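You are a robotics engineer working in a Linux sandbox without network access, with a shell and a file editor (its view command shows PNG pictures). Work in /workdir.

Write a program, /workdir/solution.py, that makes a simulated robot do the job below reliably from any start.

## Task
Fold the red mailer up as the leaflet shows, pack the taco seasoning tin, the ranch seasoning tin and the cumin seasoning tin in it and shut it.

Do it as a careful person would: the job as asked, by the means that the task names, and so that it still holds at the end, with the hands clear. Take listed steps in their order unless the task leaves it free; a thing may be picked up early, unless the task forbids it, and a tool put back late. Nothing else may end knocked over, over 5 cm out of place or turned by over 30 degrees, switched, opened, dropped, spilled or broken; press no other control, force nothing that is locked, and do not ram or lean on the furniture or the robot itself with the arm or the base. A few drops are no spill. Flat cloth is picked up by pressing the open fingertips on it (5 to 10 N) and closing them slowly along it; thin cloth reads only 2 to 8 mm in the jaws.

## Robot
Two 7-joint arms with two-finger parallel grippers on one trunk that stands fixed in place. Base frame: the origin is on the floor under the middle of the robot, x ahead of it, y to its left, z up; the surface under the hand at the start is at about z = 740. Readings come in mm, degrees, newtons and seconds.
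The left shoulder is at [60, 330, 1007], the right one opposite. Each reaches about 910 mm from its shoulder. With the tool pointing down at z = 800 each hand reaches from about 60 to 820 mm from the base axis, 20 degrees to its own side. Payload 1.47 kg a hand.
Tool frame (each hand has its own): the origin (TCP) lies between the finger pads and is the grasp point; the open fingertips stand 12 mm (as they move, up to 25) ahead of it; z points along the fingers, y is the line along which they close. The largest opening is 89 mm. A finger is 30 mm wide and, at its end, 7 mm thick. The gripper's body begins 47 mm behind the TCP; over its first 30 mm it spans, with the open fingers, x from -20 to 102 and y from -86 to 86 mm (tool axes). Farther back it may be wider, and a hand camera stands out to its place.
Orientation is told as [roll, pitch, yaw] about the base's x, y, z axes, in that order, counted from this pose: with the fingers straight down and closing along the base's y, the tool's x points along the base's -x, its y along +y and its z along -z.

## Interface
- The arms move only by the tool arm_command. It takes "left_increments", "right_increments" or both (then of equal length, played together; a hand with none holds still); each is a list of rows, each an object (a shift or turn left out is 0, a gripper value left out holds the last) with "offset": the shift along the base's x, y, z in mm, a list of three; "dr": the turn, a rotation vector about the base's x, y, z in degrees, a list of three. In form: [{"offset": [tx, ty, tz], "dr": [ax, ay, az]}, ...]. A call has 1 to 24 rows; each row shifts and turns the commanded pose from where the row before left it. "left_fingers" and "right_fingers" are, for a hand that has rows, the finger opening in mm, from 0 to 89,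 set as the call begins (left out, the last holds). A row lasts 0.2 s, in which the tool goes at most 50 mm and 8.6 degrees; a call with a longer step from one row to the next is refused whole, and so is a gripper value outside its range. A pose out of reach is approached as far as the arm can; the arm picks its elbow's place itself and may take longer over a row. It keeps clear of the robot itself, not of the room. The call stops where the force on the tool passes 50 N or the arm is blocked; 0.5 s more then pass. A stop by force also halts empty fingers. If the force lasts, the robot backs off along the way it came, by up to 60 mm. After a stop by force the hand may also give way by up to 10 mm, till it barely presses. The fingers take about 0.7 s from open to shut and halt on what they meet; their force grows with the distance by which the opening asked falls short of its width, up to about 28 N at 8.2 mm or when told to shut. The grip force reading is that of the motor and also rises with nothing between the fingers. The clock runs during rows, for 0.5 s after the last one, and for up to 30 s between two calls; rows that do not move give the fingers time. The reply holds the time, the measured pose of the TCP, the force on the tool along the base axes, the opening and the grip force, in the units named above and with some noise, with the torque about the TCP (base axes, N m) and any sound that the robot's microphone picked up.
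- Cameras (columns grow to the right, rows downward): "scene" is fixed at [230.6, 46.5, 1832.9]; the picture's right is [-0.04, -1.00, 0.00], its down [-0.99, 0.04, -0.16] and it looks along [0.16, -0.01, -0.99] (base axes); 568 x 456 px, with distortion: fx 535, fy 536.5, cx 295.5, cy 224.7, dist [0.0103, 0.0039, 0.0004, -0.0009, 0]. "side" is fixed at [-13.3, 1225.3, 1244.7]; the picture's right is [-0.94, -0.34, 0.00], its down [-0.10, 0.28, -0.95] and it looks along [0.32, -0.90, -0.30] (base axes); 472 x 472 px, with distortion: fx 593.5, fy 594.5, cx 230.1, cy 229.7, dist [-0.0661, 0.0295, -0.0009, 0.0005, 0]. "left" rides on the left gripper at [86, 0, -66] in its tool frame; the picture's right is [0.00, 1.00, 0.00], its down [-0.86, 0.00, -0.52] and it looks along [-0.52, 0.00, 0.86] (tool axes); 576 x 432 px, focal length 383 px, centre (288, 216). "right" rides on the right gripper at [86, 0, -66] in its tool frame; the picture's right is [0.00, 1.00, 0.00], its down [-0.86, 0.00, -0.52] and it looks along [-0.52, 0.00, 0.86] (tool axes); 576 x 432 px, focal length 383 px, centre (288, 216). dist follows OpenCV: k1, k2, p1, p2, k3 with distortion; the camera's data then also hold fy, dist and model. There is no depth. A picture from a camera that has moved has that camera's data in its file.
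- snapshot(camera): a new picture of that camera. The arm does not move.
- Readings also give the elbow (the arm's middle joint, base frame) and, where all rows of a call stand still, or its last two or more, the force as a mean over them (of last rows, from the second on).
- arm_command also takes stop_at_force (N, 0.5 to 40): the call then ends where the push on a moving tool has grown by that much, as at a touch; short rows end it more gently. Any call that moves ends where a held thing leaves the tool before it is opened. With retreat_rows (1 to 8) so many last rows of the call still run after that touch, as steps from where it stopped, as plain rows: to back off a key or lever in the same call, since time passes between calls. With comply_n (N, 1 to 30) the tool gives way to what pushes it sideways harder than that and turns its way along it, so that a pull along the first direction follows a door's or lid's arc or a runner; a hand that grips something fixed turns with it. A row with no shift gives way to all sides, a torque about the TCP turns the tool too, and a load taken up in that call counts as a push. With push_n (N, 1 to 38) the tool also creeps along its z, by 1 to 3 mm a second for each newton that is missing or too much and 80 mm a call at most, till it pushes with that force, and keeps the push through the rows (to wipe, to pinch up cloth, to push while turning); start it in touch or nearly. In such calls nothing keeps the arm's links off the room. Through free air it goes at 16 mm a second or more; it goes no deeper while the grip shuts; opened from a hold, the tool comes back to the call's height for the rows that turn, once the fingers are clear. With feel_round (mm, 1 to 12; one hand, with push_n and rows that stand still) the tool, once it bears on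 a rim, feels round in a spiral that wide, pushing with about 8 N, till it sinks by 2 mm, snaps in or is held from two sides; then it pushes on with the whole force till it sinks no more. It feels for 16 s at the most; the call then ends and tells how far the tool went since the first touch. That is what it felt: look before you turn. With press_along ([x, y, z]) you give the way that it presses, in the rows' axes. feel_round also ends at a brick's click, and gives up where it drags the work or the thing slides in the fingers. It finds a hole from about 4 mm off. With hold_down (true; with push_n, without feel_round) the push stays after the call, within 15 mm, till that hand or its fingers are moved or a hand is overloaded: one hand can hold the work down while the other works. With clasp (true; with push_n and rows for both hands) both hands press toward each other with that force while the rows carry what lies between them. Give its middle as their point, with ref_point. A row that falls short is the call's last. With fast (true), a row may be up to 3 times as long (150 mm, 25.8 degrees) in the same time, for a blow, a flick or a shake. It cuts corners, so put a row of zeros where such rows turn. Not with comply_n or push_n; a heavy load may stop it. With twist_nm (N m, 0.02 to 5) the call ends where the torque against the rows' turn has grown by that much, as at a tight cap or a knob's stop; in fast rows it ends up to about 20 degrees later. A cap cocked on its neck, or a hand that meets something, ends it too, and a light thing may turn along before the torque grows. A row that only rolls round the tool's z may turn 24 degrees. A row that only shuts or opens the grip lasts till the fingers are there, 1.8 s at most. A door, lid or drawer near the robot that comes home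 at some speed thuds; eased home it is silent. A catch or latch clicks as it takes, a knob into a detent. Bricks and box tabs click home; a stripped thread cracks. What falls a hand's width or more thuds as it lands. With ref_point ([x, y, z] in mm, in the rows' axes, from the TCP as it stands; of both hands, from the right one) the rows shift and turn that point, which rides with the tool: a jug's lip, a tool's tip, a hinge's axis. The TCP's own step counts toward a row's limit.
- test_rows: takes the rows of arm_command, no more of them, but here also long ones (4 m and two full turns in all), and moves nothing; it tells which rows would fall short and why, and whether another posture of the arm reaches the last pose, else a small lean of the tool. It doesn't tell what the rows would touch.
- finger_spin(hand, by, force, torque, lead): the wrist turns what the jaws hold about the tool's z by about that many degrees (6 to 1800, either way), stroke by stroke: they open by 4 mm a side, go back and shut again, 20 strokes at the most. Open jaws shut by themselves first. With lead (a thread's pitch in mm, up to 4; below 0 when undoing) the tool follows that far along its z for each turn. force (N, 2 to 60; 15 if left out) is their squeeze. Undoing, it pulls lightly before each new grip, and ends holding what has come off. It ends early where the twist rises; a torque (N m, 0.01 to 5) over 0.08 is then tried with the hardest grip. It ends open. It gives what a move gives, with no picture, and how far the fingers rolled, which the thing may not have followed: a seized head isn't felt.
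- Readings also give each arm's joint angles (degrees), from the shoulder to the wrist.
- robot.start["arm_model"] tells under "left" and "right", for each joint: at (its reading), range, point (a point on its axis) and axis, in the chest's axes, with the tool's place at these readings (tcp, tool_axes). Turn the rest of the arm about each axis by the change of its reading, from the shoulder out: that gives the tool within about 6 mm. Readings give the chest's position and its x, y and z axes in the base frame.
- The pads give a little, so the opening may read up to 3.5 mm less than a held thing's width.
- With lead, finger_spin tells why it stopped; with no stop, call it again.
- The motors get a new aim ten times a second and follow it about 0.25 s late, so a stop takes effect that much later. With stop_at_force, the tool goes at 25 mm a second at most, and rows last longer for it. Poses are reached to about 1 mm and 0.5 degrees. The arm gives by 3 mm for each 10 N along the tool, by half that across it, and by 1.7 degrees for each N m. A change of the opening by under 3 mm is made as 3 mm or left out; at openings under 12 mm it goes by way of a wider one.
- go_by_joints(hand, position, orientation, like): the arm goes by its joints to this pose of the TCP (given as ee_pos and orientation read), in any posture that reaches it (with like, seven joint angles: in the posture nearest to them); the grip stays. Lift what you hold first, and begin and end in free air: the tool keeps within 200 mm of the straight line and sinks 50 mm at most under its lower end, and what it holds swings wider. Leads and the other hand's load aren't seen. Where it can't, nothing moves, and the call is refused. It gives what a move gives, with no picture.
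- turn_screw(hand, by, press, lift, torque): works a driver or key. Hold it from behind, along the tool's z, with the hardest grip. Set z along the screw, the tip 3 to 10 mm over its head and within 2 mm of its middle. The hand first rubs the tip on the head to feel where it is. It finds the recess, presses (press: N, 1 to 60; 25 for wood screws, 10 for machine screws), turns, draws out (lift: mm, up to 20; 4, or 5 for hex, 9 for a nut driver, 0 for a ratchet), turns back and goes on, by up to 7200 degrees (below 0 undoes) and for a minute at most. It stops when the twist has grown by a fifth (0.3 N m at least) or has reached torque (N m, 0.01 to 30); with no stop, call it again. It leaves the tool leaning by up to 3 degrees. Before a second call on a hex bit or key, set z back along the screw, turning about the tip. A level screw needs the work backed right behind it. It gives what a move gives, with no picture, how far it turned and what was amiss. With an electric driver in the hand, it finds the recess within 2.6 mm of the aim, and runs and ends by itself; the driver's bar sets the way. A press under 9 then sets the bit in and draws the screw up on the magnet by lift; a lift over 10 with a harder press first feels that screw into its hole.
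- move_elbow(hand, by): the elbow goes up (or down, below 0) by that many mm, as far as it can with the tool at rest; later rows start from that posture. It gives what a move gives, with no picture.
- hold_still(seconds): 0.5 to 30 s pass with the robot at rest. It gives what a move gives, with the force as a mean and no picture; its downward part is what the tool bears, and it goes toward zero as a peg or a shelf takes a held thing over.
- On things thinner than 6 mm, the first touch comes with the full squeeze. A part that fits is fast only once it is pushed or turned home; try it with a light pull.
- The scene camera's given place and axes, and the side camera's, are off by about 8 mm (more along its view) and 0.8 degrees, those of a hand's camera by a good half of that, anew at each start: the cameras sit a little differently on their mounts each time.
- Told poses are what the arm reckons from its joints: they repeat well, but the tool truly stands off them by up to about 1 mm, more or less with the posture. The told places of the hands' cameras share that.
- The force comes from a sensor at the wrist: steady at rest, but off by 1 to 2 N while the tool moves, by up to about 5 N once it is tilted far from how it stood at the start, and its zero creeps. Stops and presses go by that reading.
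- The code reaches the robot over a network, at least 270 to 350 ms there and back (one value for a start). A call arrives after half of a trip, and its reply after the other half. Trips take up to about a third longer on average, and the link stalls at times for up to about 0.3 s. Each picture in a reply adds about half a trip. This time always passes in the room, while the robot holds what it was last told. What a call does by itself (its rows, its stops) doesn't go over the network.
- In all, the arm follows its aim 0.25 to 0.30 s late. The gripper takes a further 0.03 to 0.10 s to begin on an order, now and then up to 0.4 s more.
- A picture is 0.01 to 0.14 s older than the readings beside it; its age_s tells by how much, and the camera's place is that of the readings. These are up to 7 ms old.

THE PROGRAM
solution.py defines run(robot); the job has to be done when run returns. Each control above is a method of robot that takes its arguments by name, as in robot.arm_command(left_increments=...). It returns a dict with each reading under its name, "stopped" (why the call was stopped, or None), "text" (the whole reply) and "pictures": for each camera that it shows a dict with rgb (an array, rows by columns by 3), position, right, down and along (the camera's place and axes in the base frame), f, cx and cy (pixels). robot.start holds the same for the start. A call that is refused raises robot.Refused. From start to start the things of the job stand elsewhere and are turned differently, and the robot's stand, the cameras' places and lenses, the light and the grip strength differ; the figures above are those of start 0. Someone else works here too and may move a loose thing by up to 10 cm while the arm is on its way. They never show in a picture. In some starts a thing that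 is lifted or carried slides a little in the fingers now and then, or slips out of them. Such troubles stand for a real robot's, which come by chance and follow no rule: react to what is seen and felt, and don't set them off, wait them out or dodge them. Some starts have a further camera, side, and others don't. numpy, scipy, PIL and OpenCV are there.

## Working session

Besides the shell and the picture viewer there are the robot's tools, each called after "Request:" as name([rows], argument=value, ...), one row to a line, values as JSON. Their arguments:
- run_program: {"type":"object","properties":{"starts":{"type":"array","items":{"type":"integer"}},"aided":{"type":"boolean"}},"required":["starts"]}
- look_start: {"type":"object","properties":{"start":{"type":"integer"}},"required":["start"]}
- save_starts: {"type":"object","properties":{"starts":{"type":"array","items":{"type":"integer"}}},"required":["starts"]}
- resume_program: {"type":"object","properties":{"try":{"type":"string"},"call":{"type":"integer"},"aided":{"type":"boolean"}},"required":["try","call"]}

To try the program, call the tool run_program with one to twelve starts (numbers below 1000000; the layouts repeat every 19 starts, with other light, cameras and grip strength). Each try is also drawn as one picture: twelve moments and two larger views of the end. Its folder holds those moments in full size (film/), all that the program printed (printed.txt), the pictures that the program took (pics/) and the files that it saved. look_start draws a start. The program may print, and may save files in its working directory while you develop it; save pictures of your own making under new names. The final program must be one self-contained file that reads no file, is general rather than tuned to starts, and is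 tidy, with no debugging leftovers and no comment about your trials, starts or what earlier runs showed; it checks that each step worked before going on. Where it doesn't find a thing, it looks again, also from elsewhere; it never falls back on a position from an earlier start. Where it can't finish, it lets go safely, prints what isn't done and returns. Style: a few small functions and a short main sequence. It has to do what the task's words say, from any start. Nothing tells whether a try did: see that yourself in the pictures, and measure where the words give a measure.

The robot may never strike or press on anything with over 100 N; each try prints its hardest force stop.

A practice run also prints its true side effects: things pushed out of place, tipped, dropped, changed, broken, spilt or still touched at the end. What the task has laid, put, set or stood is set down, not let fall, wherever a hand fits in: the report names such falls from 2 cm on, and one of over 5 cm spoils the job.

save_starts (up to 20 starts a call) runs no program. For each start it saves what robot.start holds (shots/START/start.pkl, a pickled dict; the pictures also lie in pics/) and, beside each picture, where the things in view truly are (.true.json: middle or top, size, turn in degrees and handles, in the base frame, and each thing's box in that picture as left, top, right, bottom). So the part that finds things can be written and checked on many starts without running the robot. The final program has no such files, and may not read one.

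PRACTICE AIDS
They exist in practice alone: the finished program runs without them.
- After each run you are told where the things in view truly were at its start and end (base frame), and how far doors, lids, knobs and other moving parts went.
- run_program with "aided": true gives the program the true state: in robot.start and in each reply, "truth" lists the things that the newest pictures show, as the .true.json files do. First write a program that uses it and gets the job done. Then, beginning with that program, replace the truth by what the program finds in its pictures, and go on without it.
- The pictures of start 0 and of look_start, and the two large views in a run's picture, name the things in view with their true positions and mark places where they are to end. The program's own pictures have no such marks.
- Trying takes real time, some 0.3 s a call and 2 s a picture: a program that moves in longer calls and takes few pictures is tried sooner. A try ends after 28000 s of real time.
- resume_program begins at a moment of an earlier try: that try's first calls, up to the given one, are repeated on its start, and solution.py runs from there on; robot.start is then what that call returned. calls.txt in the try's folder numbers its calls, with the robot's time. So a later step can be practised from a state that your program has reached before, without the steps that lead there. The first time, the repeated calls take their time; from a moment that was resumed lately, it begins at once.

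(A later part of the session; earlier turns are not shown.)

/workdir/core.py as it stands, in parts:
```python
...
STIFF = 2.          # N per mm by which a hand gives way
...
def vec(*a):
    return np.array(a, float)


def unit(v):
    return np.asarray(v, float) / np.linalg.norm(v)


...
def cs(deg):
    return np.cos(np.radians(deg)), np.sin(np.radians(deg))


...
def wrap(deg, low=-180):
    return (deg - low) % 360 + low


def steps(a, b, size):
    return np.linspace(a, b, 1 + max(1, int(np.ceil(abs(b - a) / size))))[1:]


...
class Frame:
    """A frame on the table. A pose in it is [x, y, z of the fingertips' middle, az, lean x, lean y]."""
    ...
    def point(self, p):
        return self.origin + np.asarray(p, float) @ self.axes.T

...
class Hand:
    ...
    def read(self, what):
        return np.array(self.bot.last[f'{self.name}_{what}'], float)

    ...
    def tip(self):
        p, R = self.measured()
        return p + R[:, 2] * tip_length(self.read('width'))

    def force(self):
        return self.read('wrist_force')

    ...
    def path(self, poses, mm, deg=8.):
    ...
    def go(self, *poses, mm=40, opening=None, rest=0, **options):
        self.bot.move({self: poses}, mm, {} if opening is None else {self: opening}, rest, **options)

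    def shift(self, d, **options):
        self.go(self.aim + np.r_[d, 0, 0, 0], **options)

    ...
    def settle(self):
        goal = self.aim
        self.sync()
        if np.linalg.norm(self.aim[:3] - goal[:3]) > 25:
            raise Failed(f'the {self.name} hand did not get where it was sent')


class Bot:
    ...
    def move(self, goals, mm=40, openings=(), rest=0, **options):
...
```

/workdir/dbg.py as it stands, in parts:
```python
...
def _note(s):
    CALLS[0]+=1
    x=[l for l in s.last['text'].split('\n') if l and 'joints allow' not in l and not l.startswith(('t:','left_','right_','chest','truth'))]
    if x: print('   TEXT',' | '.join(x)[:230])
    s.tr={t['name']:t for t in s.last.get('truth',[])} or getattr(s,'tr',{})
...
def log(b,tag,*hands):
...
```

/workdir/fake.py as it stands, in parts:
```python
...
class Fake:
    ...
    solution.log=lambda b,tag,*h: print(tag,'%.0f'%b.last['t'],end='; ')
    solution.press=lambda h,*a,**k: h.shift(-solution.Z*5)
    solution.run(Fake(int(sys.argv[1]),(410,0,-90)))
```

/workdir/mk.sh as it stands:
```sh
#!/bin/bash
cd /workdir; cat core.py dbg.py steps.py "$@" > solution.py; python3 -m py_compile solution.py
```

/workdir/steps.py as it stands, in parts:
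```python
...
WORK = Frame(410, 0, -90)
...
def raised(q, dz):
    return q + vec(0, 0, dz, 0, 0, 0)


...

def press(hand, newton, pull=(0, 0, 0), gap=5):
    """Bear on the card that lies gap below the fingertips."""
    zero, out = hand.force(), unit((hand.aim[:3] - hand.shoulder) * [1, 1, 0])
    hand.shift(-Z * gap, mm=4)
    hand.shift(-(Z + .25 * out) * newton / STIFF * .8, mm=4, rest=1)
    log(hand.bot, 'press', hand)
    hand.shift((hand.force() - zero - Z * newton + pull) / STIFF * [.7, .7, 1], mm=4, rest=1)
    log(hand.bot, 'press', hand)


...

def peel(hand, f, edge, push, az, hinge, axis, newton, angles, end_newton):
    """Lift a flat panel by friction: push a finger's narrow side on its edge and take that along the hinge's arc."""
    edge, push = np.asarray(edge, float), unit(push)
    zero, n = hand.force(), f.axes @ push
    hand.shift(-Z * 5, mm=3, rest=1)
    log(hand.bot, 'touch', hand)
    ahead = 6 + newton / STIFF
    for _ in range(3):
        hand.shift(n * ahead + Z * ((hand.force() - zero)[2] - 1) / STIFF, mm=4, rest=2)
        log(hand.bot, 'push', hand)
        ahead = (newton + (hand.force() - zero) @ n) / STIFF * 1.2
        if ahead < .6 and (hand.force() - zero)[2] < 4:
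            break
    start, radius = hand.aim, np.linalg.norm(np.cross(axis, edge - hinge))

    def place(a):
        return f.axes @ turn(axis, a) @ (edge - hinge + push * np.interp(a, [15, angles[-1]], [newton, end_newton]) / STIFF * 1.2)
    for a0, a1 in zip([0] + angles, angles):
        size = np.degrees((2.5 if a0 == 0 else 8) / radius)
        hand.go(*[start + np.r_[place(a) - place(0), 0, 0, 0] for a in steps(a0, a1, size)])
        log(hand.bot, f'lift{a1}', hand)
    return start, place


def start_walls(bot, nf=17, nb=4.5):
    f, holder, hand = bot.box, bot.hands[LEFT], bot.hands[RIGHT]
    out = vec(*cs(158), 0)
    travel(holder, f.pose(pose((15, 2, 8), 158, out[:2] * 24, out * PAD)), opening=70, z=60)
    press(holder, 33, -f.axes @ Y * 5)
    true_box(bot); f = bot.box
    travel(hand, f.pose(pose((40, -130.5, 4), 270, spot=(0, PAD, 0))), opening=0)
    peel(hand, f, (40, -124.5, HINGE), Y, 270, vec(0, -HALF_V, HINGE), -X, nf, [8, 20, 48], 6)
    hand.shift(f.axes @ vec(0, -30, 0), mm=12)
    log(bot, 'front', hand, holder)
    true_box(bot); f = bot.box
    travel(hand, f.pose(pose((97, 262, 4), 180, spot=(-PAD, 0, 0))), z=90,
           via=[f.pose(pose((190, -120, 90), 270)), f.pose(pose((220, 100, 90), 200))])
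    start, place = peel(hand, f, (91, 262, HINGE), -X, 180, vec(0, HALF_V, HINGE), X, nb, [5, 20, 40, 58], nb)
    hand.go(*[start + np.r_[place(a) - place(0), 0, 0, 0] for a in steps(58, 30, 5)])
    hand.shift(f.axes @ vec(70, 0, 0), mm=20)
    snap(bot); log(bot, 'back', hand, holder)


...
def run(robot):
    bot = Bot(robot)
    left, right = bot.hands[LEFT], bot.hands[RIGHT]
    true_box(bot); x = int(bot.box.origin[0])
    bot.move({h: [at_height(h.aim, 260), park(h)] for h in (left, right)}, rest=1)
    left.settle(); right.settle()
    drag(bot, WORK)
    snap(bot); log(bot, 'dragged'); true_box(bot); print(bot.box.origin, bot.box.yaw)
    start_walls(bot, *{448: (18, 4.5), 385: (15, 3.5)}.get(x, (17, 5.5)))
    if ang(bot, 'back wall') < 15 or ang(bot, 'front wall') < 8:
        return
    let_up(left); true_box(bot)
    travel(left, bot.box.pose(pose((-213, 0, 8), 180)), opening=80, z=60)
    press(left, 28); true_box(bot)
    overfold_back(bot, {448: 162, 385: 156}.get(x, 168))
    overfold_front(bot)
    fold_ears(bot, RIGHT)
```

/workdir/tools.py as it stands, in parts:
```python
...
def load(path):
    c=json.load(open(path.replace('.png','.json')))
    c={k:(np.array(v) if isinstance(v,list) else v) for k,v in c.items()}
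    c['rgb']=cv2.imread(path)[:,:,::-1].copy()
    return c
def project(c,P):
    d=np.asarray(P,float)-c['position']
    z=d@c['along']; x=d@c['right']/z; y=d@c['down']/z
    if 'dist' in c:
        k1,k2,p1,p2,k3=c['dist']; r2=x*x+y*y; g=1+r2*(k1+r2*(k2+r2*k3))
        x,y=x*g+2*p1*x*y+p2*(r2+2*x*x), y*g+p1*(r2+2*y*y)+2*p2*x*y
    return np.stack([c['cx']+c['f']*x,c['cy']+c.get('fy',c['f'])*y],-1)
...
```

View /workdir/v/a.png

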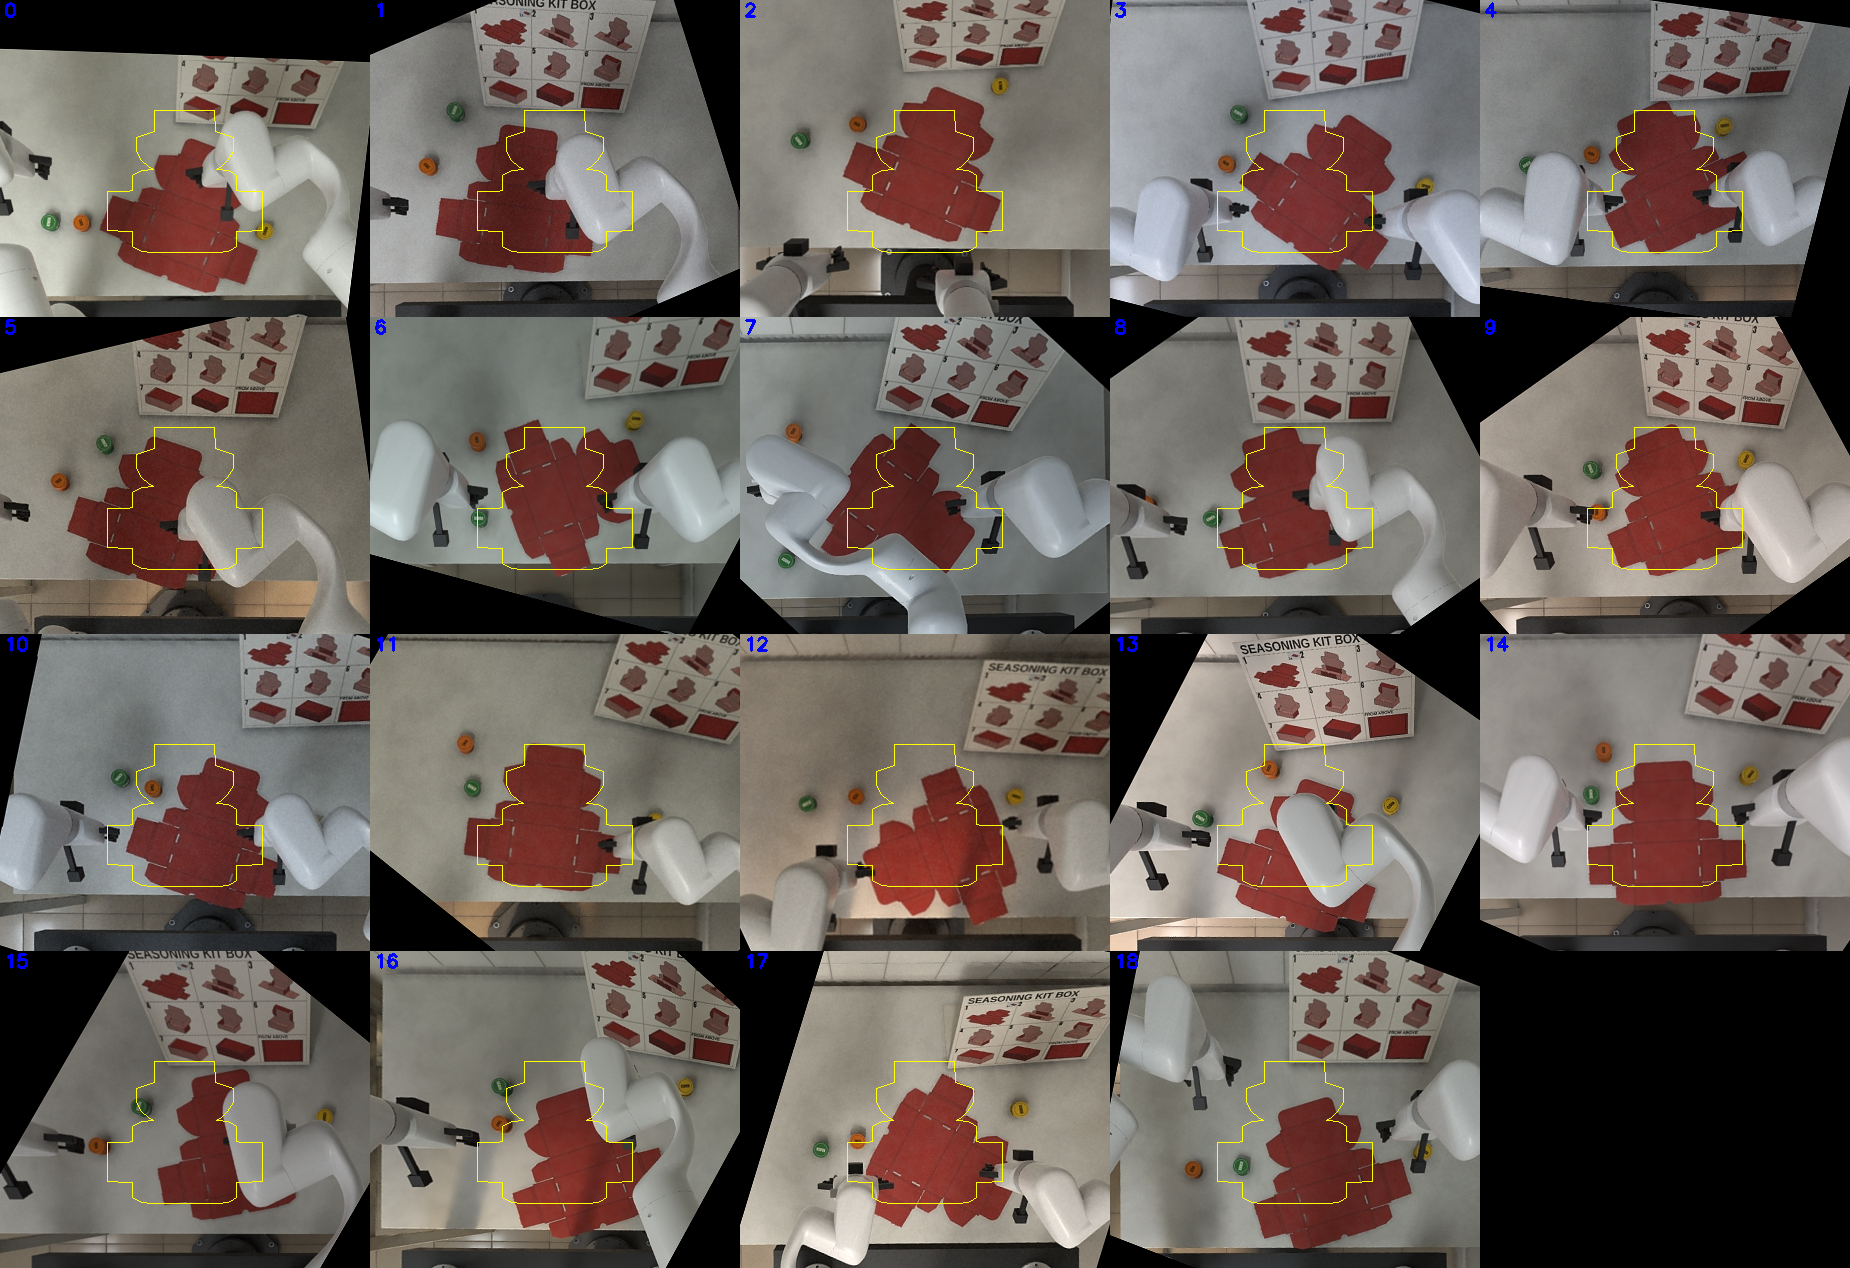

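```bash
cd /workdir; cat > t1.py <<'EOF'
from tools import *
import os
ims=[]
for s in range(19):
    p=f'shots/{s}/pics/000_side.png'
    if not os.path.exists(p): continue
    c=load(p); im=cv2.resize(c['rgb'][:,:,::-1],None,fx=1,fy=1).copy()
    for z,col in((740,(0,255,255)),(700,(0,255,0))):
        q=project(c,np.array([[165,y,z] for y in np.linspace(-450,450,30)]))
        for x,y in q: cv2.circle(im,(int(x),int(y)),1,col,-1)
    cv2.putText(im,str(s),(4,16),0,.6,(255,0,0),2); ims.append(cv2.resize(im,(472,472)))
    print(s,c['position'])
ims=ims[:6]
cv2.imwrite('v/a.png',np.vstack([np.hstack(ims[k:k+3]) for k in range(0,len(ims)//3*3,3)]))
for s in range(19): print(s,load(f'shots/{s}/pics/000_scene.png')['position'].round(),end=' ')
EOF
python3 t1.py
```

```text
0 [ -13.3 1225.3 1244.7]
1 [-305.4 1013.  1165. ]
2 [ -61.8 1125.7 1138.5]
3 [ 111.5  656.7 1081.1]
4 [  23.5  836.3 1072.9]
5 [ 132.7  919.3 1060.5]
6 [-156.6  923.2 1144.4]
7 [-158.9 1011.9 1339.6]
8 [  54.7  876.1 1185.7]
9 [ 203.9  708.3 1199.6]
10 [  41.8 1063.6 1149.1]
11 [-244.9 1160.1 1394.6]
12 [  43.7  795.1 1099.3]
13 [ -50.6  705.8 1153.3]
14 [ 398.2 1149.7 1214.5]
15 [ 264.6  682.3 1243.4]
16 [  30.8  966.5 1313.3]
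17 [  94.4  786.5 1084. ]
18 [  63.4  772.1 1110.7]
0 [ 231.   46. 1833.] 1 [ 348.   27. 1760.] 2 [ 650.  -40. 1830.] 3 [ 382.  -41. 1765.] 4 [ 315.   89. 1826.] 5 [ 291.   17. 1791.] 6 [ 252.   95. 1757.] 7 [ 348.  275. 1742.] 8 [ 270.  -67. 1788.] 9 [ 337. -121. 1735.] 10 [ 339. -189. 1865.] 11 [ 373.  115. 1966.] 12 [ 486.   70. 1862.] 13 [ 355. -281. 1777.] 14 [ 266.  130. 1772.] 15 [ 318. -356. 1713.] 16 [ 324. -438. 1763.] 17 [ 568.  204. 2161.] 18 [ 196.   18. 1795.] 
```

View /workdir/v/a.png

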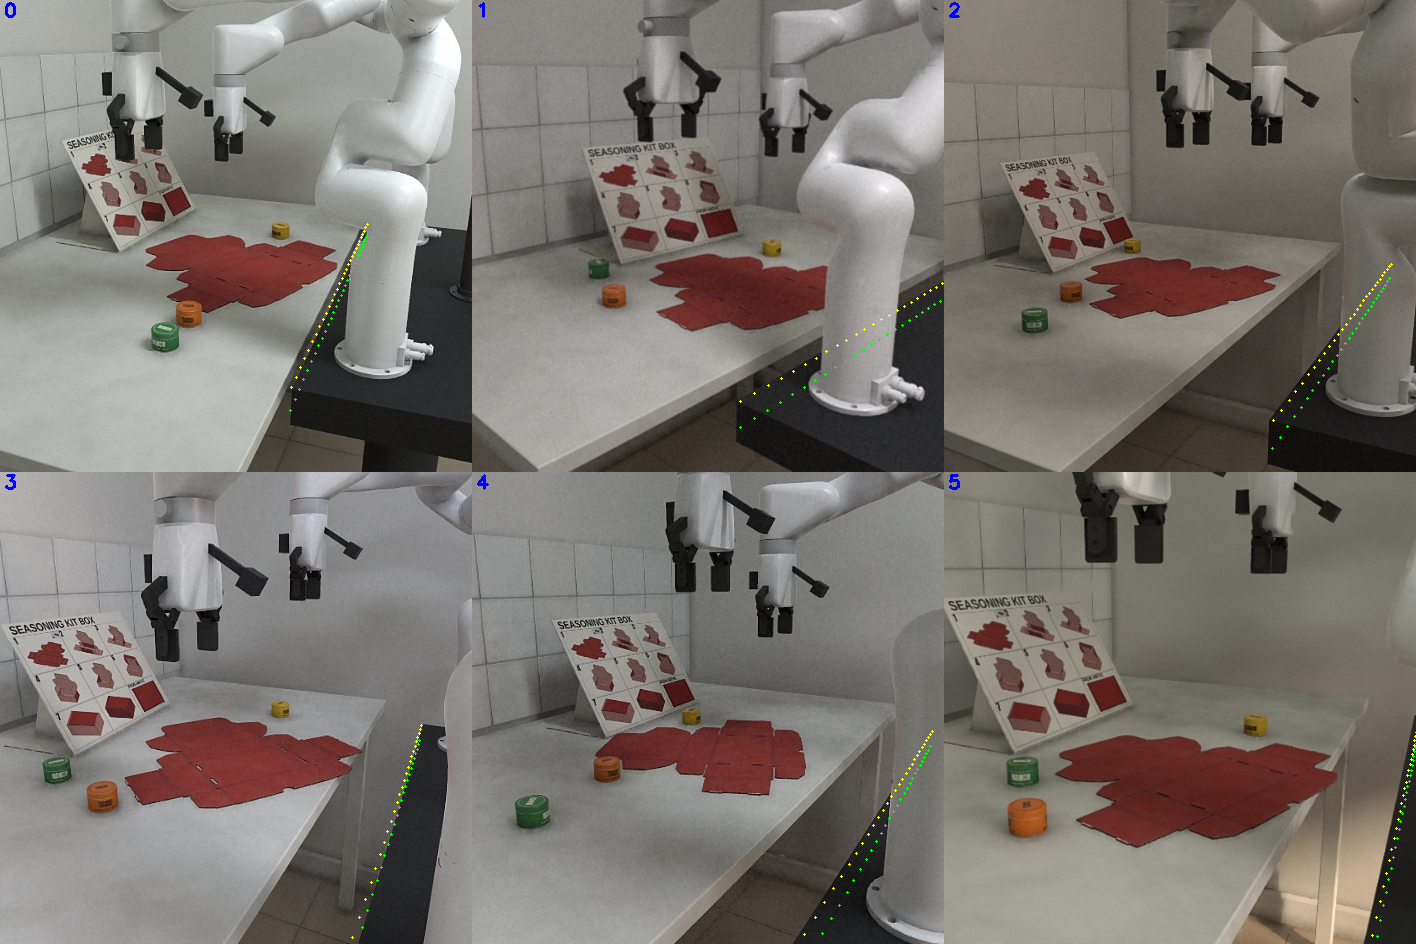

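```bash
cd /workdir
python3 - <<'EOF'
s=open('steps.py').read()
a=s.index('def press('); b=s.index('def peel(')
s=s[:a]+'''def press(bot, hands, newton, pull=(0, 0, 0), gap=5):
    """Bear on the card that lies gap below the fingertips, and pull it along the table by pull."""
    zero = {h: h.force() for h in hands}
    goal = Z * newton - pull
    out = {h: unit((h.aim[:3] - h.shoulder) * [1, 1, 0]) for h in hands}
    bot.move({h: [raised(h.aim, -gap), h.aim + np.r_[-Z * gap - (goal * [0, 0, 1] + .3 * newton * out[h]) / STIFF * .8, 0, 0, 0]] for h in hands}, 4, rest=1)
    for _ in range(3):
        log(bot, 'press', *hands)
        miss = {h: h.force() - zero[h] - goal for h in hands}
        if all(np.abs(m).max() < 2.5 for m in miss.values()):
            break
        bot.move({h: [h.aim + np.r_[(miss[h] + .3 * miss[h][2] * out[h]) / STIFF, 0, 0, 0]] for h in hands}, 4, rest=1)


def let_up(bot, hands, height=30):
    bot.move({h: [np.r_[h.tip(), h.aim[3:]], np.r_[h.tip() + Z * 4, h.aim[3:]], np.r_[h.tip() + Z * height, h.aim[3:]]] for h in hands}, 15, rest=1)
    for h in hands:
        h.settle()


def drag(bot, goal):
    box, hands = bot.box, list(bot.hands.values())
    middle = vec(0, 25, 0)
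    angle = wrap(goal.yaw - box.yaw)

    def spot(hand, t):
        az = -90 * hand.side + angle * (t - .5)
        centre = box.point(middle) * (1 - t) + goal.point(middle) * t
        return np.r_[centre + 130 * vec(*cs(az), 0), az + 30 * hand.side, 0, 0]
    bot.move({h: [raised(spot(h, 0), 90), raised(spot(h, 0), 8)] for h in hands}, openings={h: 0 for h in hands}, rest=2)
    for h in hands:
        h.settle()
    bot.move({h: [raised(spot(h, 0), 8)] for h in hands}, rest=1)
    press(bot, hands, 7)
    n = max(abs(angle) / 4, np.linalg.norm(goal.origin - box.origin) / 12, 2)
    bot.move({h: [h.aim + spot(h, t) - spot(h, 0) for t in steps(0, 1, 1 / n)] for h in hands}, rest=1)
    log(bot, 'drag', *hands)
    let_up(bot, hands, 70)


'''+s[b:]
s=s.replace("""    ahead = 6 + newton / STIFF
    for _ in range(3):
        hand.shift(n * ahead + Z * ((hand.force() - zero)[2] - 1) / STIFF, mm=4, rest=2)
        log(hand.bot, 'push', hand)
        ahead = (newton + (hand.force() - zero) @ n) / STIFF * 1.2
        if ahead < .6 and (hand.force() - zero)[2] < 4:
            break
""","""    ahead = 6 + newton / STIFF
    for _ in range(4):
        hand.shift(n * ahead + Z * ((hand.force() - zero)[2] - 1) / STIFF, mm=4, rest=2)
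        log(hand.bot, 'push', *hand.bot.hands.values())
        ahead = (newton + .4 * max(0, (hand.force() - zero)[2]) + (hand.force() - zero) @ n) / STIFF
        if ahead < .6 and (hand.force() - zero)[2] < 4:
            break
""")
s=s.replace("""        hand.go(*[start + np.r_[place(a) - place(0), 0, 0, 0] for a in steps(a0, a1, size)])
        log(hand.bot, f'lift{a1}', hand)
""","""        hand.go(*[start + np.r_[place(a) - place(0), 0, 0, 0] for a in steps(a0, a1, size)])
        log(hand.bot, f'lift{a1}', *hand.bot.hands.values())
        if a0 == 0:
            start = start + np.r_[n * np.clip((newton + (hand.force() - zero) @ n) / STIFF, -2, 2.5), 0, 0, 0]
""")
s=s.replace("press(holder, 33, -f.axes @ Y * 5)","press(bot, [holder], 28, -f.axes @ Y * 6)")
s=s.replace("nf, [8, 20, 48], 6)","nf, [4, 20, 48], 6)").replace("nb, [5, 20, 40, 58], nb)","nb, [2, 12, 25, 40, 58], nb)")
s=s.replace("    drag(bot, WORK)\n","    edge = {448: 268, 385: 282, 394: 230, 348: 185, 512: 330}[x]\n    drag(bot, Frame(edge + (113 if edge >= 240 else 165), 0, -90))\n")
s=s.replace("{448: (18, 4.5), 385: (15, 3.5)}.get(x, (17, 5.5))","{448: (10, 4.5), 394: (14, 3.5)}.get(x, (13, 5.5))")
s=s.replace("let_up(left);","let_up(bot, [left]);").replace("press(left, 28)","press(bot, [left], 24)").replace("{448: 162, 385: 156}","{448: 162, 394: 156}")
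open('steps.py','w').write(s)
d=open('dbg.py').read()
d=d.replace("    if x: print(","    x=[l for l in x if not l.startswith('stops so far')]\n    if x: print(")
open('dbg.py','w').write(d)
f=open('fake.py').read()
f=f.replace("lambda h,*a,**k: h.shift(-solution.Z*5)","lambda b,hs,*a,**k: [h.shift(-solution.Z*5) for h in hs]").replace("solution.run(Fake(int(sys.argv[1]),(410,0,-90)))","solution.run(Fake(int(sys.argv[1])))")
open('fake.py','w').write(f)
EOF
./mk.sh; python3 fake.py 0 | head -12 | cut -c1-250
```

```text
drag 18; dragged 21; [348.  26. 740.] -111.0
touch 37; push 40; push 41; push 43; push 45;    TEXT arms 150 [[224, 327, 1255], [344, 120, 998], [382, 51, 903]] [[122, -247, 1286], [203, -43, 1012], [227, 29, 915]]
lift4 46;    TEXT arms 145 [[224, 327, 1255], [344, 120, 998], [382, 51, 903]] [[113, -256, 1291], [205, -43, 1027], [232, 28, 930]]
lift20 47;    TEXT arms 135 [[224, 327, 1255], [344, 120, 998], [382, 51, 903]] [[98, -271, 1296], [211, -45, 1052], [244, 23, 955]]
lift48 49;    TEXT arms 141 [[224, 327, 1255], [344, 120, 998], [382, 51, 903]] [[93, -270, 1297], [188, -37, 1052], [216, 34, 955]]
front 51; touch 59; push 61; push 63; push 64; push 66; lift2 67; lift12 69; lift25 71; lift40 73; lift58 76; back 80; behind 95; back60 98; back100 100; back140 102; back max 106; back set 116;    TEXT right short 17 row 6 [217.  69. 867.] [ 31.   1
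front50 122; front100 124; front168 127; front set 131; front ear 70 136; front ear 135 138; front ear 55 140;    TEXT right short 3 row 2 [ 268. -141.  800.] [ 59. -27. -29. 181.   2.   6. 141.]
behind ear 143;    TEXT right short 5 row 7 [ 318. -112.  793.] [ 175.  -31. -108.  167.   65.  -59.  103.]
back ear 70 146;    TEXT right short 15 row 0 [ 315. -101.  792.] [ 175.  -39. -106.  161.   73.  -65.   94.]
back ear 135 148;    TEXT right short 13 row 0 [319. -68. 786.] [ 175.  -71. -101.  149.   69.  -91.   78.]
back ear 55 150; ears 152; 
```

Request:
run_program(starts=[11,0,1], aided=true)

```text
start 11: the program ran to its end; ended at 83 s after 41 calls; force stops 0; side effects: kit box is still touched; picture: runs/022_start11/film.png
truly, at the start (base frame, mm): red mailer middle [448.0, 17.0, 741.0], turned -97.0 degrees; taco seasoning tin middle [744.0, 251.0, 757.0], turned -36.0 degrees; red mailer inside top [452.0, 16.0, 743.0], turned -97.0 degrees; ranch seasoning tin middle [614.0, 229.0, 757.0], turned -119.0 degrees; cumin seasoning tin middle [521.0, -308.0, 757.0], turned 75.0 degrees; red mailer right wall top middle [427.0, -152.0, 741.0], turned to 0.0 degrees (shut 90.0, open 0.0); red mailer right inner wall middle [423.0, -186.0, 741.0], turned to 0.0 degrees (shut 90.0, open 0.0); red mailer right outer wall middle [431.0, -117.0, 741.0], turned to 0.0 degrees (shut 90.0, open 0.0); red mailer right back ear middle [523.0, -121.0, 741.0], turned to 0.0 degrees (shut 90.0, open 0.0); red mailer right front ear middle [341.0, -99.0, 741.0], turned to -0.0 degrees (shut 90.0, open 0.0); red mailer right lid wing middle [618.0, -120.0, 741.0], turned to 0.0 degrees (shut 90.0, open 0.0); red mailer back wall middle [540.0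, 6.0, 741.0], turned to -0.0 degrees (shut 90.0, open 0.0); red mailer front wall middle [355.0, 28.0, 741.0], turned to 0.0 degrees (shut 90.0, open 0.0); red mailer lid middle [631.0, -5.0, 741.0], turned to -0.0 degrees (shut 90.0, open 0.0); red mailer left outer wall middle [464.0, 151.0, 741.0], turned to 0.0 degrees (shut 90.0, open 0.0); red mailer left back ear middle [554.0, 132.0, 741.0], turned to 0.0 degrees (shut 90.0, open 0.0)
truly, at the end (base frame, mm): red mailer middle [400.0, 5.0, 741.0], turned -94.0 degrees; taco seasoning tin middle [744.0, 251.0, 757.0], turned -36.0 degrees; red mailer inside top [404.0, 4.0, 743.0], turned -94.0 degrees; ranch seasoning tin middle [614.0, 229.0, 757.0], turned -119.0 degrees; cumin seasoning tin middle [521.0, -308.0, 757.0], turned 75.0 degrees; red mailer front wall middle [309.0, 11.0, 751.0], turned to 18.3 degrees (shut 90.0, open 0.0); red mailer back wall middle [493.0, -2.0, 742.0], turned to 0.4 degrees (shut 90.0, open 0.0); red mailer right outer wall middle [391.0, -130.0, 742.0], turned to 0.0 degrees (shut 90.0, open 0.0); red mailer right front ear middle [301.0, -117.0, 751.0], turned to 0.0 degrees (shut 90.0, open 0.0); red mailer right lid wing middle [577.0, -123.0, 742.0], turned to -0.0 degrees (shut 90.0, open 0.0); red mailer right back ear middle [483.0, -129.0, 742.0], turned to 0.1 degrees (shut 90.0, open 0.0); red mailer right wall top middle [389.0, -165.0, 742.0], turned to 0.3 degrees (shut 90.0, open 0.0); red mailer left outer wall middle [409.0, 139.0, 741.0], turned to 0.0 degrees (shut 90.0, open 0.0); red mailer left front ear middle [318.0, 138.0, 751.0], turned to 0.0 degrees (shut 90.0, open 0.0); red mailer left back ear middle [500.0, 126.0, 742.0], turned to 0.2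 degrees (shut 90.0, open 0.0); red mailer right inner wall middle [386.0, -199.0, 742.0], turned to -0.0 degrees (shut 90.0, open 0.0)
truly, parts that move: red mailer right wall top turns from 90 (shut) to 0 (open) degrees: 0 at the start, 0 to 0.4 on the way, 0.3 at the end; red mailer right inner wall turns from 90 (shut) to 0 (open) degrees: 0 at the start, 0 to 0 on the way, -0 at the end; red mailer right outer wall turns from 90 (shut) to 0 (open) degrees: 0 at the start, 0 to 0 on the way, 0 at the end; red mailer right back ear turns from 90 (shut) to 0 (open) degrees: 0 at the start, 0 to 0.1 on the way, 0.1 at the end; red mailer right front ear turns from 90 (shut) to 0 (open) degrees: -0 at the start, -0 to -0 on the way, 0 at the end; red mailer right lid wing turns from 90 (shut) to 0 (open) degrees: 0 at the start, 0 to 0 on the way, -0 at the end; red mailer back wall turns from 90 (shut) to 0 (open) degrees: -0 at the start, -0 to 7.7 on the way, 0.4 at the end; red mailer front wall turns from 90 (shut) to 0 (open) degrees: 0 at the start, 0 to 45.4 on the way, 18.3 at the end
5 15s press L(-130.3,16.5,2.8)F(-0.3,-0.1,2.9) R(130.1,32.9,3.1)F(0.8,-1.2,6.1)
6 16s press L(-130.4,16.6,2.7)F(-0.3,-2.5,8.8) R(130.0,32.9,3.1)F(-0.0,1.1,4.7)
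7 18s press L(-130.4,16.6,2.8)F(-0.2,1.2,5.0) R(130.0,32.8,3.0)F(-0.1,-1.2,7.2)
8 20s drag L(-107.2,-64.2,2.7)F(-1.8,2.6,7.1) R(149.9,-14.0,2.9)F(-0.3,2.9,7.6) box[ 18 -46   0]/3/t0
10 22s dragged box[ 18 -46   1]/3/t0
[400.   5. 740.] -94.0
13 29s press L(28.1,-2.1,8.4)F(-0.0,-2.7,18.8)
14 30s press L(27.5,-3.5,8.3)F(0.4,-0.2,24.7)
15 32s press L(27.1,-4.8,8.1)F(0.3,1.5,26.3)
20 44s touch R(40.1,-146.7,-1.2)F(0.2,0.1,0.0)
21 46s push L(27.1,-5.6,7.9)F(-0.5,1.9,27.2) R(40.0,-139.5,-1.9)F(0.8,-8.1,3.3)
22 48s push L(27.1,-5.6,7.9)F(-0.3,2.0,27.0) R(40.1,-139.5,-1.9)F(-0.2,-10.2,1.0)
23 49s lift4 L(27.2,-5.5,7.9)F(-0.4,2.3,27.0) R(40.2,-139.1,1.7)F(-0.9,-10.0,-0.6) F=3
24 50s lift20 L(27.1,-5.4,7.9)F(-0.4,2.2,27.0) R(40.5,-136.8,17.1)F(-0.7,-9.7,-1.8) F=17
25 52s lift48 L(27.1,-5.4,7.9)F(-0.3,2.4,26.9) R(40.5,-121.1,44.0)F(1.0,-9.8,4.1) F=45
26 53s front R(39.5,-146.5,43.3)F(0.2,0.1,0.0) L(27.1,-5.4,7.9)F(0.2,2.1,27.0) F=18
29 62s touch R(111.6,261.7,0.2)F(-0.5,-0.6,2.0) F=18
30 64s push L(26.1,-5.6,7.9)F(-0.3,1.6,27.3) R(104.3,262.1,0.0)F(1.2,0.7,1.9) F=18
31 65s push L(26.1,-5.6,7.9)F(-0.5,1.6,27.5) R(101.5,261.2,0.3)F(0.3,0.1,-0.3) F=18
32 66s push L(26.1,-5.6,7.9)F(-0.2,1.7,27.4) R(101.4,261.8,0.2)F(2.6,-0.2,1.2) F=18
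33 68s push L(26.1,-5.6,7.9)F(-0.5,1.7,27.3) R(101.4,261.8,0.2)F(3.6,-1.8,2.2) F=18
34 70s lift2 L(26.1,-5.6,7.9)F(-0.5,1.6,27.3) R(101.1,261.7,5.1)F(3.2,-0.4,-0.5) F=18
35 71s lift12 L(26.1,-5.7,7.8)F(-0.7,1.4,27.5) R(100.9,257.1,39.5)F(2.5,0.7,0.0) B=8 F=18 Lid=6
36 74s lift25 L(25.9,-6.4,7.6)F(-0.7,1.2,27.5) R(98.3,242.1,83.8)F(-0.1,0.2,-0.5) F=18
37 76s lift40 L(25.9,-6.4,7.6)F(-1.1,0.8,28.3) R(98.2,214.2,128.2)F(-0.0,0.4,-0.1) F=18
38 78s lift58 L(25.9,-6.4,7.6)F(-1.0,1.1,27.8) R(98.1,167.1,169.5)F(-0.2,-0.0,-0.4) F=18
41 82s back R(168.4,234.9,99.0)F(-0.3,-0.1,0.0) L(25.9,-6.4,7.6)F(-1.5,0.9,28.3) F=18

start 0: the program ran to its end; ended at 82 s after 41 calls; force stops 1, the hardest at 50 N; side effects: kit box is still touched; picture: runs/022_start0/film.png
truly, at the start (base frame, mm): red mailer middle [348.0, 26.0, 741.0], turned -111.0 degrees; taco seasoning tin middle [397.0, 313.0, 757.0], turned -162.0 degrees; red mailer inside top [352.0, 25.0, 743.0], turned -111.0 degrees; ranch seasoning tin middle [399.0, 408.0, 757.0], turned 171.0 degrees; cumin seasoning tin middle [370.0, -227.0, 757.0], turned -20.0 degrees; red mailer back wall middle [435.0, -7.0, 741.0], turned to -0.0 degrees (shut 90.0, open 0.0); red mailer lid middle [521.0, -39.0, 741.0], turned to -0.0 degrees (shut 90.0, open 0.0); red mailer right lid wing middle [480.0, -148.0, 741.0], turned to 0.0 degrees (shut 90.0, open 0.0); red mailer right back ear middle [388.0, -125.0, 741.0], turned to 0.0 degrees (shut 90.0, open 0.0); red mailer tuck flap middle [603.0, -71.0, 741.0], turned to -0.0 degrees (shut 90.0, open 0.0); red mailer right outer wall middle [300.0, -100.0, 741.0], turned to 0.0 degrees (shut 90.0, open 0.0); red mailer left lid wing middle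 [563.0, 68.0, 741.0], turned to 0.0 degrees (shut 90.0, open 0.0); red mailer left back ear middle [479.0, 113.0, 741.0], turned to 0.0 degrees (shut 90.0, open 0.0); red mailer right wall top middle [288.0, -132.0, 741.0], turned to 0.0 degrees (shut 90.0, open 0.0); red mailer right inner wall middle [275.0, -164.0, 741.0], turned to 0.0 degrees (shut 90.0, open 0.0); red mailer left outer wall middle [396.0, 153.0, 741.0], turned to 0.0 degrees (shut 90.0, open 0.0)
truly, at the end (base frame, mm): red mailer middle [365.0, 4.0, 741.0], turned -94.0 degrees; taco seasoning tin middle [397.0, 313.0, 757.0], turned -162.0 degrees; red mailer inside top [369.0, 4.0, 743.0], turned -94.0 degrees; ranch seasoning tin middle [399.0, 408.0, 757.0], turned 171.0 degrees; cumin seasoning tin middle [426.0, -238.0, 757.0], turned -22.0 degrees; red mailer front wall middle [273.0, 11.0, 742.0], turned to 1.0 degrees (shut 90.0, open 0.0); red mailer back wall middle [458.0, -2.0, 741.0], turned to -0.0 degrees (shut 90.0, open 0.0); red mailer right outer wall middle [356.0, -130.0, 742.0], turned to 0.1 degrees (shut 90.0, open 0.0); red mailer right front ear middle [265.0, -116.0, 742.0], turned to 0.0 degrees (shut 90.0, open 0.0); red mailer right lid wing middle [542.0, -124.0, 742.0], turned to 0.0 degrees (shut 90.0, open 0.0); red mailer right wall top middle [353.0, -165.0, 742.0], turned to 0.2 degrees (shut 90.0, open 0.0); red mailer right back ear middle [448.0, -129.0, 742.0], turned to 0.0 degrees (shut 90.0, open 0.0); red mailer left outer wall middle [375.0, 139.0, 741.0], turned to 0.0 degrees (shut 90.0, open 0.0); red mailer left front ear middle [283.0, 138.0, 742.0], turned to 0.0 degrees (shut 90.0, open 0.0); red mailer left back ear middle [466.0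, 125.0, 742.0], turned to 0.1 degrees (shut 90.0, open 0.0); red mailer right inner wall middle [351.0, -199.0, 742.0], turned to 0.1 degrees (shut 90.0, open 0.0)
truly, parts that move: red mailer back wall turns from 90 (shut) to 0 (open) degrees: -0 at the start, -0 to 1.1 on the way, -0 at the end; red mailer lid turns from 90 (shut) to 0 (open) degrees: -0 at the start, -0 to 0.6 on the way, 0.1 at the end; red mailer right lid wing turns from 90 (shut) to 0 (open) degrees: 0 at the start, 0 to 0 on the way, 0 at the end; red mailer right back ear turns from 90 (shut) to 0 (open) degrees: 0 at the start, 0 to 0 on the way, 0 at the end; red mailer tuck flap turns from 90 (shut) to 0 (open) degrees: -0 at the start, -0 to -0 on the way, 0 at the end; red mailer right outer wall turns from 90 (shut) to 0 (open) degrees: 0 at the start, 0 to 0.2 on the way, 0.1 at the end; red mailer left lid wing turns from 90 (shut) to 0 (open) degrees: 0 at the start, 0 to 0 on the way, 0 at the end; red mailer left back ear turns from 90 (shut) to 0 (open) degrees: 0 at the start, 0 to 0.1 on the way, 0.1 at the end
5 15s press L(-128.2,1.3,2.8)F(0.5,-1.4,7.8) R(127.2,49.1,3.1)F(0.4,-1.0,8.0)
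6 17s drag L(-97.9,-31.3,2.7)F(-2.9,1.5,7.4) R(126.0,102.0,3.0)F(1.0,-3.7,9.5) box[18 10  0]/15/t0
8 20s dragged box[18 10  1]/15/t0
[351.   6. 740.] -96.0
11 26s press L(28.3,-2.6,8.4)F(0.5,-2.9,22.3)
12 28s press L(27.6,-3.9,8.2)F(0.6,0.2,25.4)
13 29s press L(27.8,-4.8,8.1)F(0.8,2.5,25.9)
18 42s touch R(39.6,-146.2,0.3)F(0.9,-1.2,3.2)
   TEXT stopped in row 4 (left hand): the force on the tool passed its limit at 50 N (the readings are from after the stop); the commanded pose is now the measured one
19 43s push L(27.2,-5.5,8.7)F(-0.6,0.6,3.1) R(39.8,-139.1,0.4)F(-0.1,-0.2,-0.2)
20 45s push L(28.2,-4.2,8.2)F(-0.7,1.3,3.7) R(39.6,-134.9,0.3)F(0.8,-5.4,4.4) box[1 4 0]/0/t0
21 46s push L(28.2,-4.3,8.2)F(-0.7,1.4,3.7) R(40.3,-129.2,0.7)F(0.4,-3.4,0.1) box[ 1 10  0]/0/t0
22 48s push L(28.2,-4.3,8.1)F(-0.3,2.0,3.8) R(40.0,-125.0,0.4)F(0.6,-4.1,0.6) box[ 2 14  0]/0/t0
23 49s lift4 L(28.3,-4.4,8.1)F(0.0,1.8,4.1) R(40.1,-123.7,4.1)F(0.9,-2.8,-0.1) F=3 box[ 1 15  0]/0/t0
24 51s lift20 L(28.1,-5.0,8.3)F(-0.5,1.0,4.5) R(39.8,-118.2,20.0)F(0.0,-0.3,-0.3) F=1 box[ 1 16  0]/1/t0
25 52s lift48 L(28.1,-5.0,8.3)F(-0.7,0.9,4.8) R(39.8,-104.8,46.1)F(-0.1,-0.3,-0.1) F=1 box[ 1 16  0]/1/t0
26 54s front R(40.1,-135.1,45.2)F(0.1,-0.1,-0.2) L(28.1,-5.0,8.3)F(-0.4,1.0,4.5) F=1 box[ 1 15  0]/1/t0
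29 62s touch R(112.6,262.0,0.4)F(0.3,-0.2,1.7)
30 64s push L(26.4,-21.7,8.5)F(-0.9,-0.5,6.6) R(104.2,262.4,0.6)F(1.9,-0.1,2.6)
31 65s push L(26.3,-21.8,8.5)F(-1.1,-0.9,7.0) R(101.9,262.2,0.6)F(2.3,0.5,0.3)
32 66s push L(26.4,-21.8,8.5)F(-0.9,-0.7,6.9) R(99.5,261.9,0.5)F(0.7,0.3,-0.2)
33 68s push L(26.4,-21.7,8.5)F(-0.9,-0.7,6.8) R(98.2,262.3,0.4)F(2.6,0.1,1.9) box[-1 -1  0]/1/t0
34 69s lift2 L(26.4,-21.7,8.5)F(-0.9,-0.7,6.7) R(97.0,261.8,7.2)F(1.0,-0.0,-0.6) B=1 box[-1 -1  0]/1/t0
35 71s lift12 L(26.4,-21.7,8.5)F(-0.9,-0.5,6.7) R(94.3,257.1,41.9)F(0.1,0.0,0.0) box[-1 -1  0]/1/t0
36 73s lift25 L(26.4,-21.7,8.5)F(-0.7,-0.4,6.4) R(95.0,242.5,85.0)F(-0.2,-0.0,-0.3) box[-1 -1  0]/1/t0
37 75s lift40 L(26.4,-21.7,8.5)F(-0.7,-0.4,6.6) R(94.6,214.5,128.6)F(0.1,-0.1,-0.4) box[-1 -1  0]/1/t0
38 78s lift58 L(26.4,-21.7,8.5)F(-0.8,-0.7,7.1) R(94.5,167.1,169.8)F(0.2,0.0,-0.1) box[-1 -1  0]/1/t0
41 81s back R(164.2,234.9,100.3)F(-0.1,-0.1,-0.1) L(26.4,-21.7,8.5)F(-1.3,-0.7,7.3) box[-1 -1  0]/1/t0

start 1: the program ran to its end; ended at 82 s after 39 calls; force stops 0; side effects: kit box is still touched; picture: runs/022_start1/film.png
truly, at the start (base frame, mm): red mailer middle [394.0, 101.0, 741.0], turned -98.0 degrees; taco seasoning tin middle [573.0, 354.0, 757.0], turned 45.0 degrees; red mailer inside top [398.0, 100.0, 743.0], turned -98.0 degrees; ranch seasoning tin middle [733.0, 273.0, 757.0], turned 158.0 degrees; cumin seasoning tin middle [562.0, -131.0, 757.0], turned 103.0 degrees; red mailer right back ear middle [466.0, -39.0, 741.0], turned to 0.0 degrees (shut 90.0, open 0.0); red mailer right outer wall middle [374.0, -33.0, 741.0], turned to 0.0 degrees (shut 90.0, open 0.0); red mailer right wall top middle [369.0, -67.0, 741.0], turned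 to 0.0 degrees (shut 90.0, open 0.0); red mailer right lid wing middle [560.0, -41.0, 741.0], turned to 0.0 degrees (shut 90.0, open 0.0); red mailer right inner wall middle [364.0, -101.0, 741.0], turned to 0.0 degrees (shut 90.0, open 0.0); red mailer back wall middle [486.0, 87.0, 741.0], turned to -0.0 degrees (shut 90.0, open 0.0); red mailer lid middle [576.0, 74.0, 741.0], turned to -0.0 degrees (shut 90.0, open 0.0); red mailer right front ear middle [284.0, -12.0, 741.0], turned to -0.0 degrees (shut 90.0, open 0.0); red mailer left inner wall middle [424.0, 303.0, 741.0], turned to 0.0 degrees (shut 90.0, open 0.0); red mailer left wall top middle [419.0, 269.0, 741.0], turned to 0.0 degrees (shut 90.0, open 0.0); red mailer front wall middle [302.0, 114.0, 741.0], turned to 0.0 degrees (shut 90.0, open 0.0)
truly, at the end (base frame, mm): red mailer middle [399.0, 17.0, 741.0], turned -91.0 degrees; taco seasoning tin middle [573.0, 354.0, 757.0], turned 45.0 degrees; red mailer inside top [403.0, 17.0, 743.0], turned -91.0 degrees; ranch seasoning tin middle [733.0, 273.0, 757.0], turned 158.0 degrees; cumin seasoning tin middle [559.0, -151.0, 757.0], turned 91.0 degrees; red mailer front wall middle [307.0, 18.0, 743.0], turned to 3.5 degrees (shut 90.0, open 0.0); red mailer back wall middle [492.0, 15.0, 742.0], turned to 0.1 degrees (shut 90.0, open 0.0); red mailer right outer wall middle [397.0, -118.0, 741.0], turned to 0.0 degrees (shut 90.0, open 0.0); red mailer right front ear middle [306.0, -109.0, 743.0], turned to 0.1 degrees (shut 90.0, open 0.0); red mailer right lid wing middle [583.0, -102.0, 742.0], turned to 0.2 degrees (shut 90.0, open 0.0); red mailer right back ear middle [489.0, -112.0, 742.0], turned to 0.1 degrees (shut 90.0, open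 0.0); red mailer right wall top middle [396.0, -153.0, 742.0], turned to 0.4 degrees (shut 90.0, open 0.0); red mailer left outer wall middle [402.0, 152.0, 742.0], turned to 0.5 degrees (shut 90.0, open 0.0); red mailer left front ear middle [310.0, 146.0, 744.0], turned to 0.5 degrees (shut 90.0, open 0.0); red mailer left back ear middle [493.0, 143.0, 742.0], turned to 0.4 degrees (shut 90.0, open 0.0); red mailer right inner wall middle [396.0, -187.0, 742.0], turned to -0.0 degrees (shut 90.0, open 0.0)
truly, parts that move: red mailer right back ear turns from 90 (shut) to 0 (open) degrees: 0 at the start, 0 to 0.1 on the way, 0.1 at the end; red mailer right outer wall turns from 90 (shut) to 0 (open) degrees: 0 at the start, 0 to 0 on the way, 0 at the end; red mailer right wall top turns from 90 (shut) to 0 (open) degrees: 0 at the start, 0 to 0.4 on the way, 0.4 at the end; red mailer right lid wing turns from 90 (shut) to 0 (open) degrees: 0 at the start, 0 to 0.2 on the way, 0.2 at the end; red mailer right inner wall turns from 90 (shut) to 0 (open) degrees: 0 at the start, 0 to 0 on the way, -0 at the end; red mailer back wall turns from 90 (shut) to 0 (open) degrees: -0 at the start, -0 to 1.1 on the way, 0.1 at the end; red mailer lid turns from 90 (shut) to 0 (open) degrees: -0 at the start, -0.2 to 0.7 on the way, -0.2 at the end; red mailer right front ear turns from 90 (shut) to 0 (open) degrees: -0 at the start, -0 to 0.1 on the way, 0.1 at the end
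5 16s press L(-129.6,16.1,2.9)F(0.2,-1.3,6.7) R(128.7,34.0,2.8)F(0.3,-0.8,5.9)
6 18s drag L(-30.9,12.0,2.9)F(-2.8,-1.5,10.8) R(222.1,67.2,2.9)F(-3.2,-0.4,6.9) box[83 16  0]/7/t0
8 21s dragged box[83 16  1]/7/t0
[398.  17. 740.] -91.0
11 28s press L(27.7,-3.1,8.4)F(1.4,-2.0,19.8)
12 29s press L(27.6,-4.0,8.0)F(-1.1,0.6,26.6)
13 31s press L(27.3,-5.8,7.6)F(0.1,1.9,25.1)
18 44s touch R(39.6,-146.0,-0.1)F(2.5,-2.4,6.5)
19 46s push L(27.0,-6.5,7.4)F(0.8,3.3,26.5) R(39.4,-139.4,0.1)F(-0.7,-12.7,3.1)
20 48s push L(27.1,-6.2,7.4)F(0.8,3.1,26.1) R(39.7,-139.0,0.4)F(-1.3,-13.4,1.2)
21 49s lift4 L(27.1,-5.9,7.3)F(1.1,3.5,26.0) R(40.2,-138.4,4.1)F(-1.6,-11.7,-0.2) F=4
22 50s lift20 L(27.1,-5.5,7.3)F(1.4,4.0,25.3) R(40.7,-135.2,18.0)F(-0.1,-12.4,-1.5) F=16 box[0 2 0]/0/t0
23 52s lift48 L(27.0,-5.5,7.3)F(1.0,3.6,26.0) R(40.2,-115.6,46.7)F(0.2,-0.1,-0.1) F=4 box[0 2 0]/0/t0
24 53s front R(39.9,-145.8,46.7)F(0.0,-0.1,-0.1) L(27.0,-5.5,7.3)F(1.5,4.0,25.6) F=4 box[0 2 0]/0/t0
27 62s touch R(112.8,262.2,0.3)F(0.1,-0.2,1.3) F=4
28 63s push L(27.0,-7.7,7.2)F(0.7,3.6,26.2) R(105.3,262.4,0.1)F(1.2,0.1,1.9) F=4
29 65s push L(27.0,-7.7,7.2)F(0.8,3.6,25.6) R(103.7,262.2,0.2)F(0.3,-0.1,-0.1) F=4
30 66s push L(27.0,-7.7,7.2)F(0.8,3.5,26.1) R(102.5,262.6,0.0)F(0.7,0.3,0.9) F=4
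31 68s push L(27.0,-7.7,7.2)F(0.7,3.5,25.9) R(102.4,262.5,-0.1)F(3.6,-1.0,2.6) F=4
32 69s lift2 L(27.0,-7.7,7.2)F(0.4,3.0,26.5) R(102.3,262.2,5.6)F(3.1,0.7,-0.2) B=1 F=4
33 71s lift12 L(27.0,-7.8,7.2)F(0.6,3.4,25.9) R(100.6,257.2,40.8)F(0.1,-0.2,-0.1) F=4
34 73s lift25 L(27.0,-7.8,7.2)F(0.7,3.6,26.1) R(100.6,243.1,83.7)F(0.1,-0.2,-0.2) F=4
35 76s lift40 L(27.0,-7.8,7.2)F(0.6,3.4,26.2) R(100.8,215.0,127.9)F(-0.3,-0.0,0.2) F=4
36 78s lift58 L(27.0,-7.9,7.2)F(0.5,3.2,26.0) R(100.1,167.5,169.1)F(0.2,-0.2,-0.1) F=4
39 82s back R(169.9,235.1,99.0)F(0.5,-0.1,0.0) L(27.0,-8.0,7.2)F(-0.1,2.9,27.0) F=4
```

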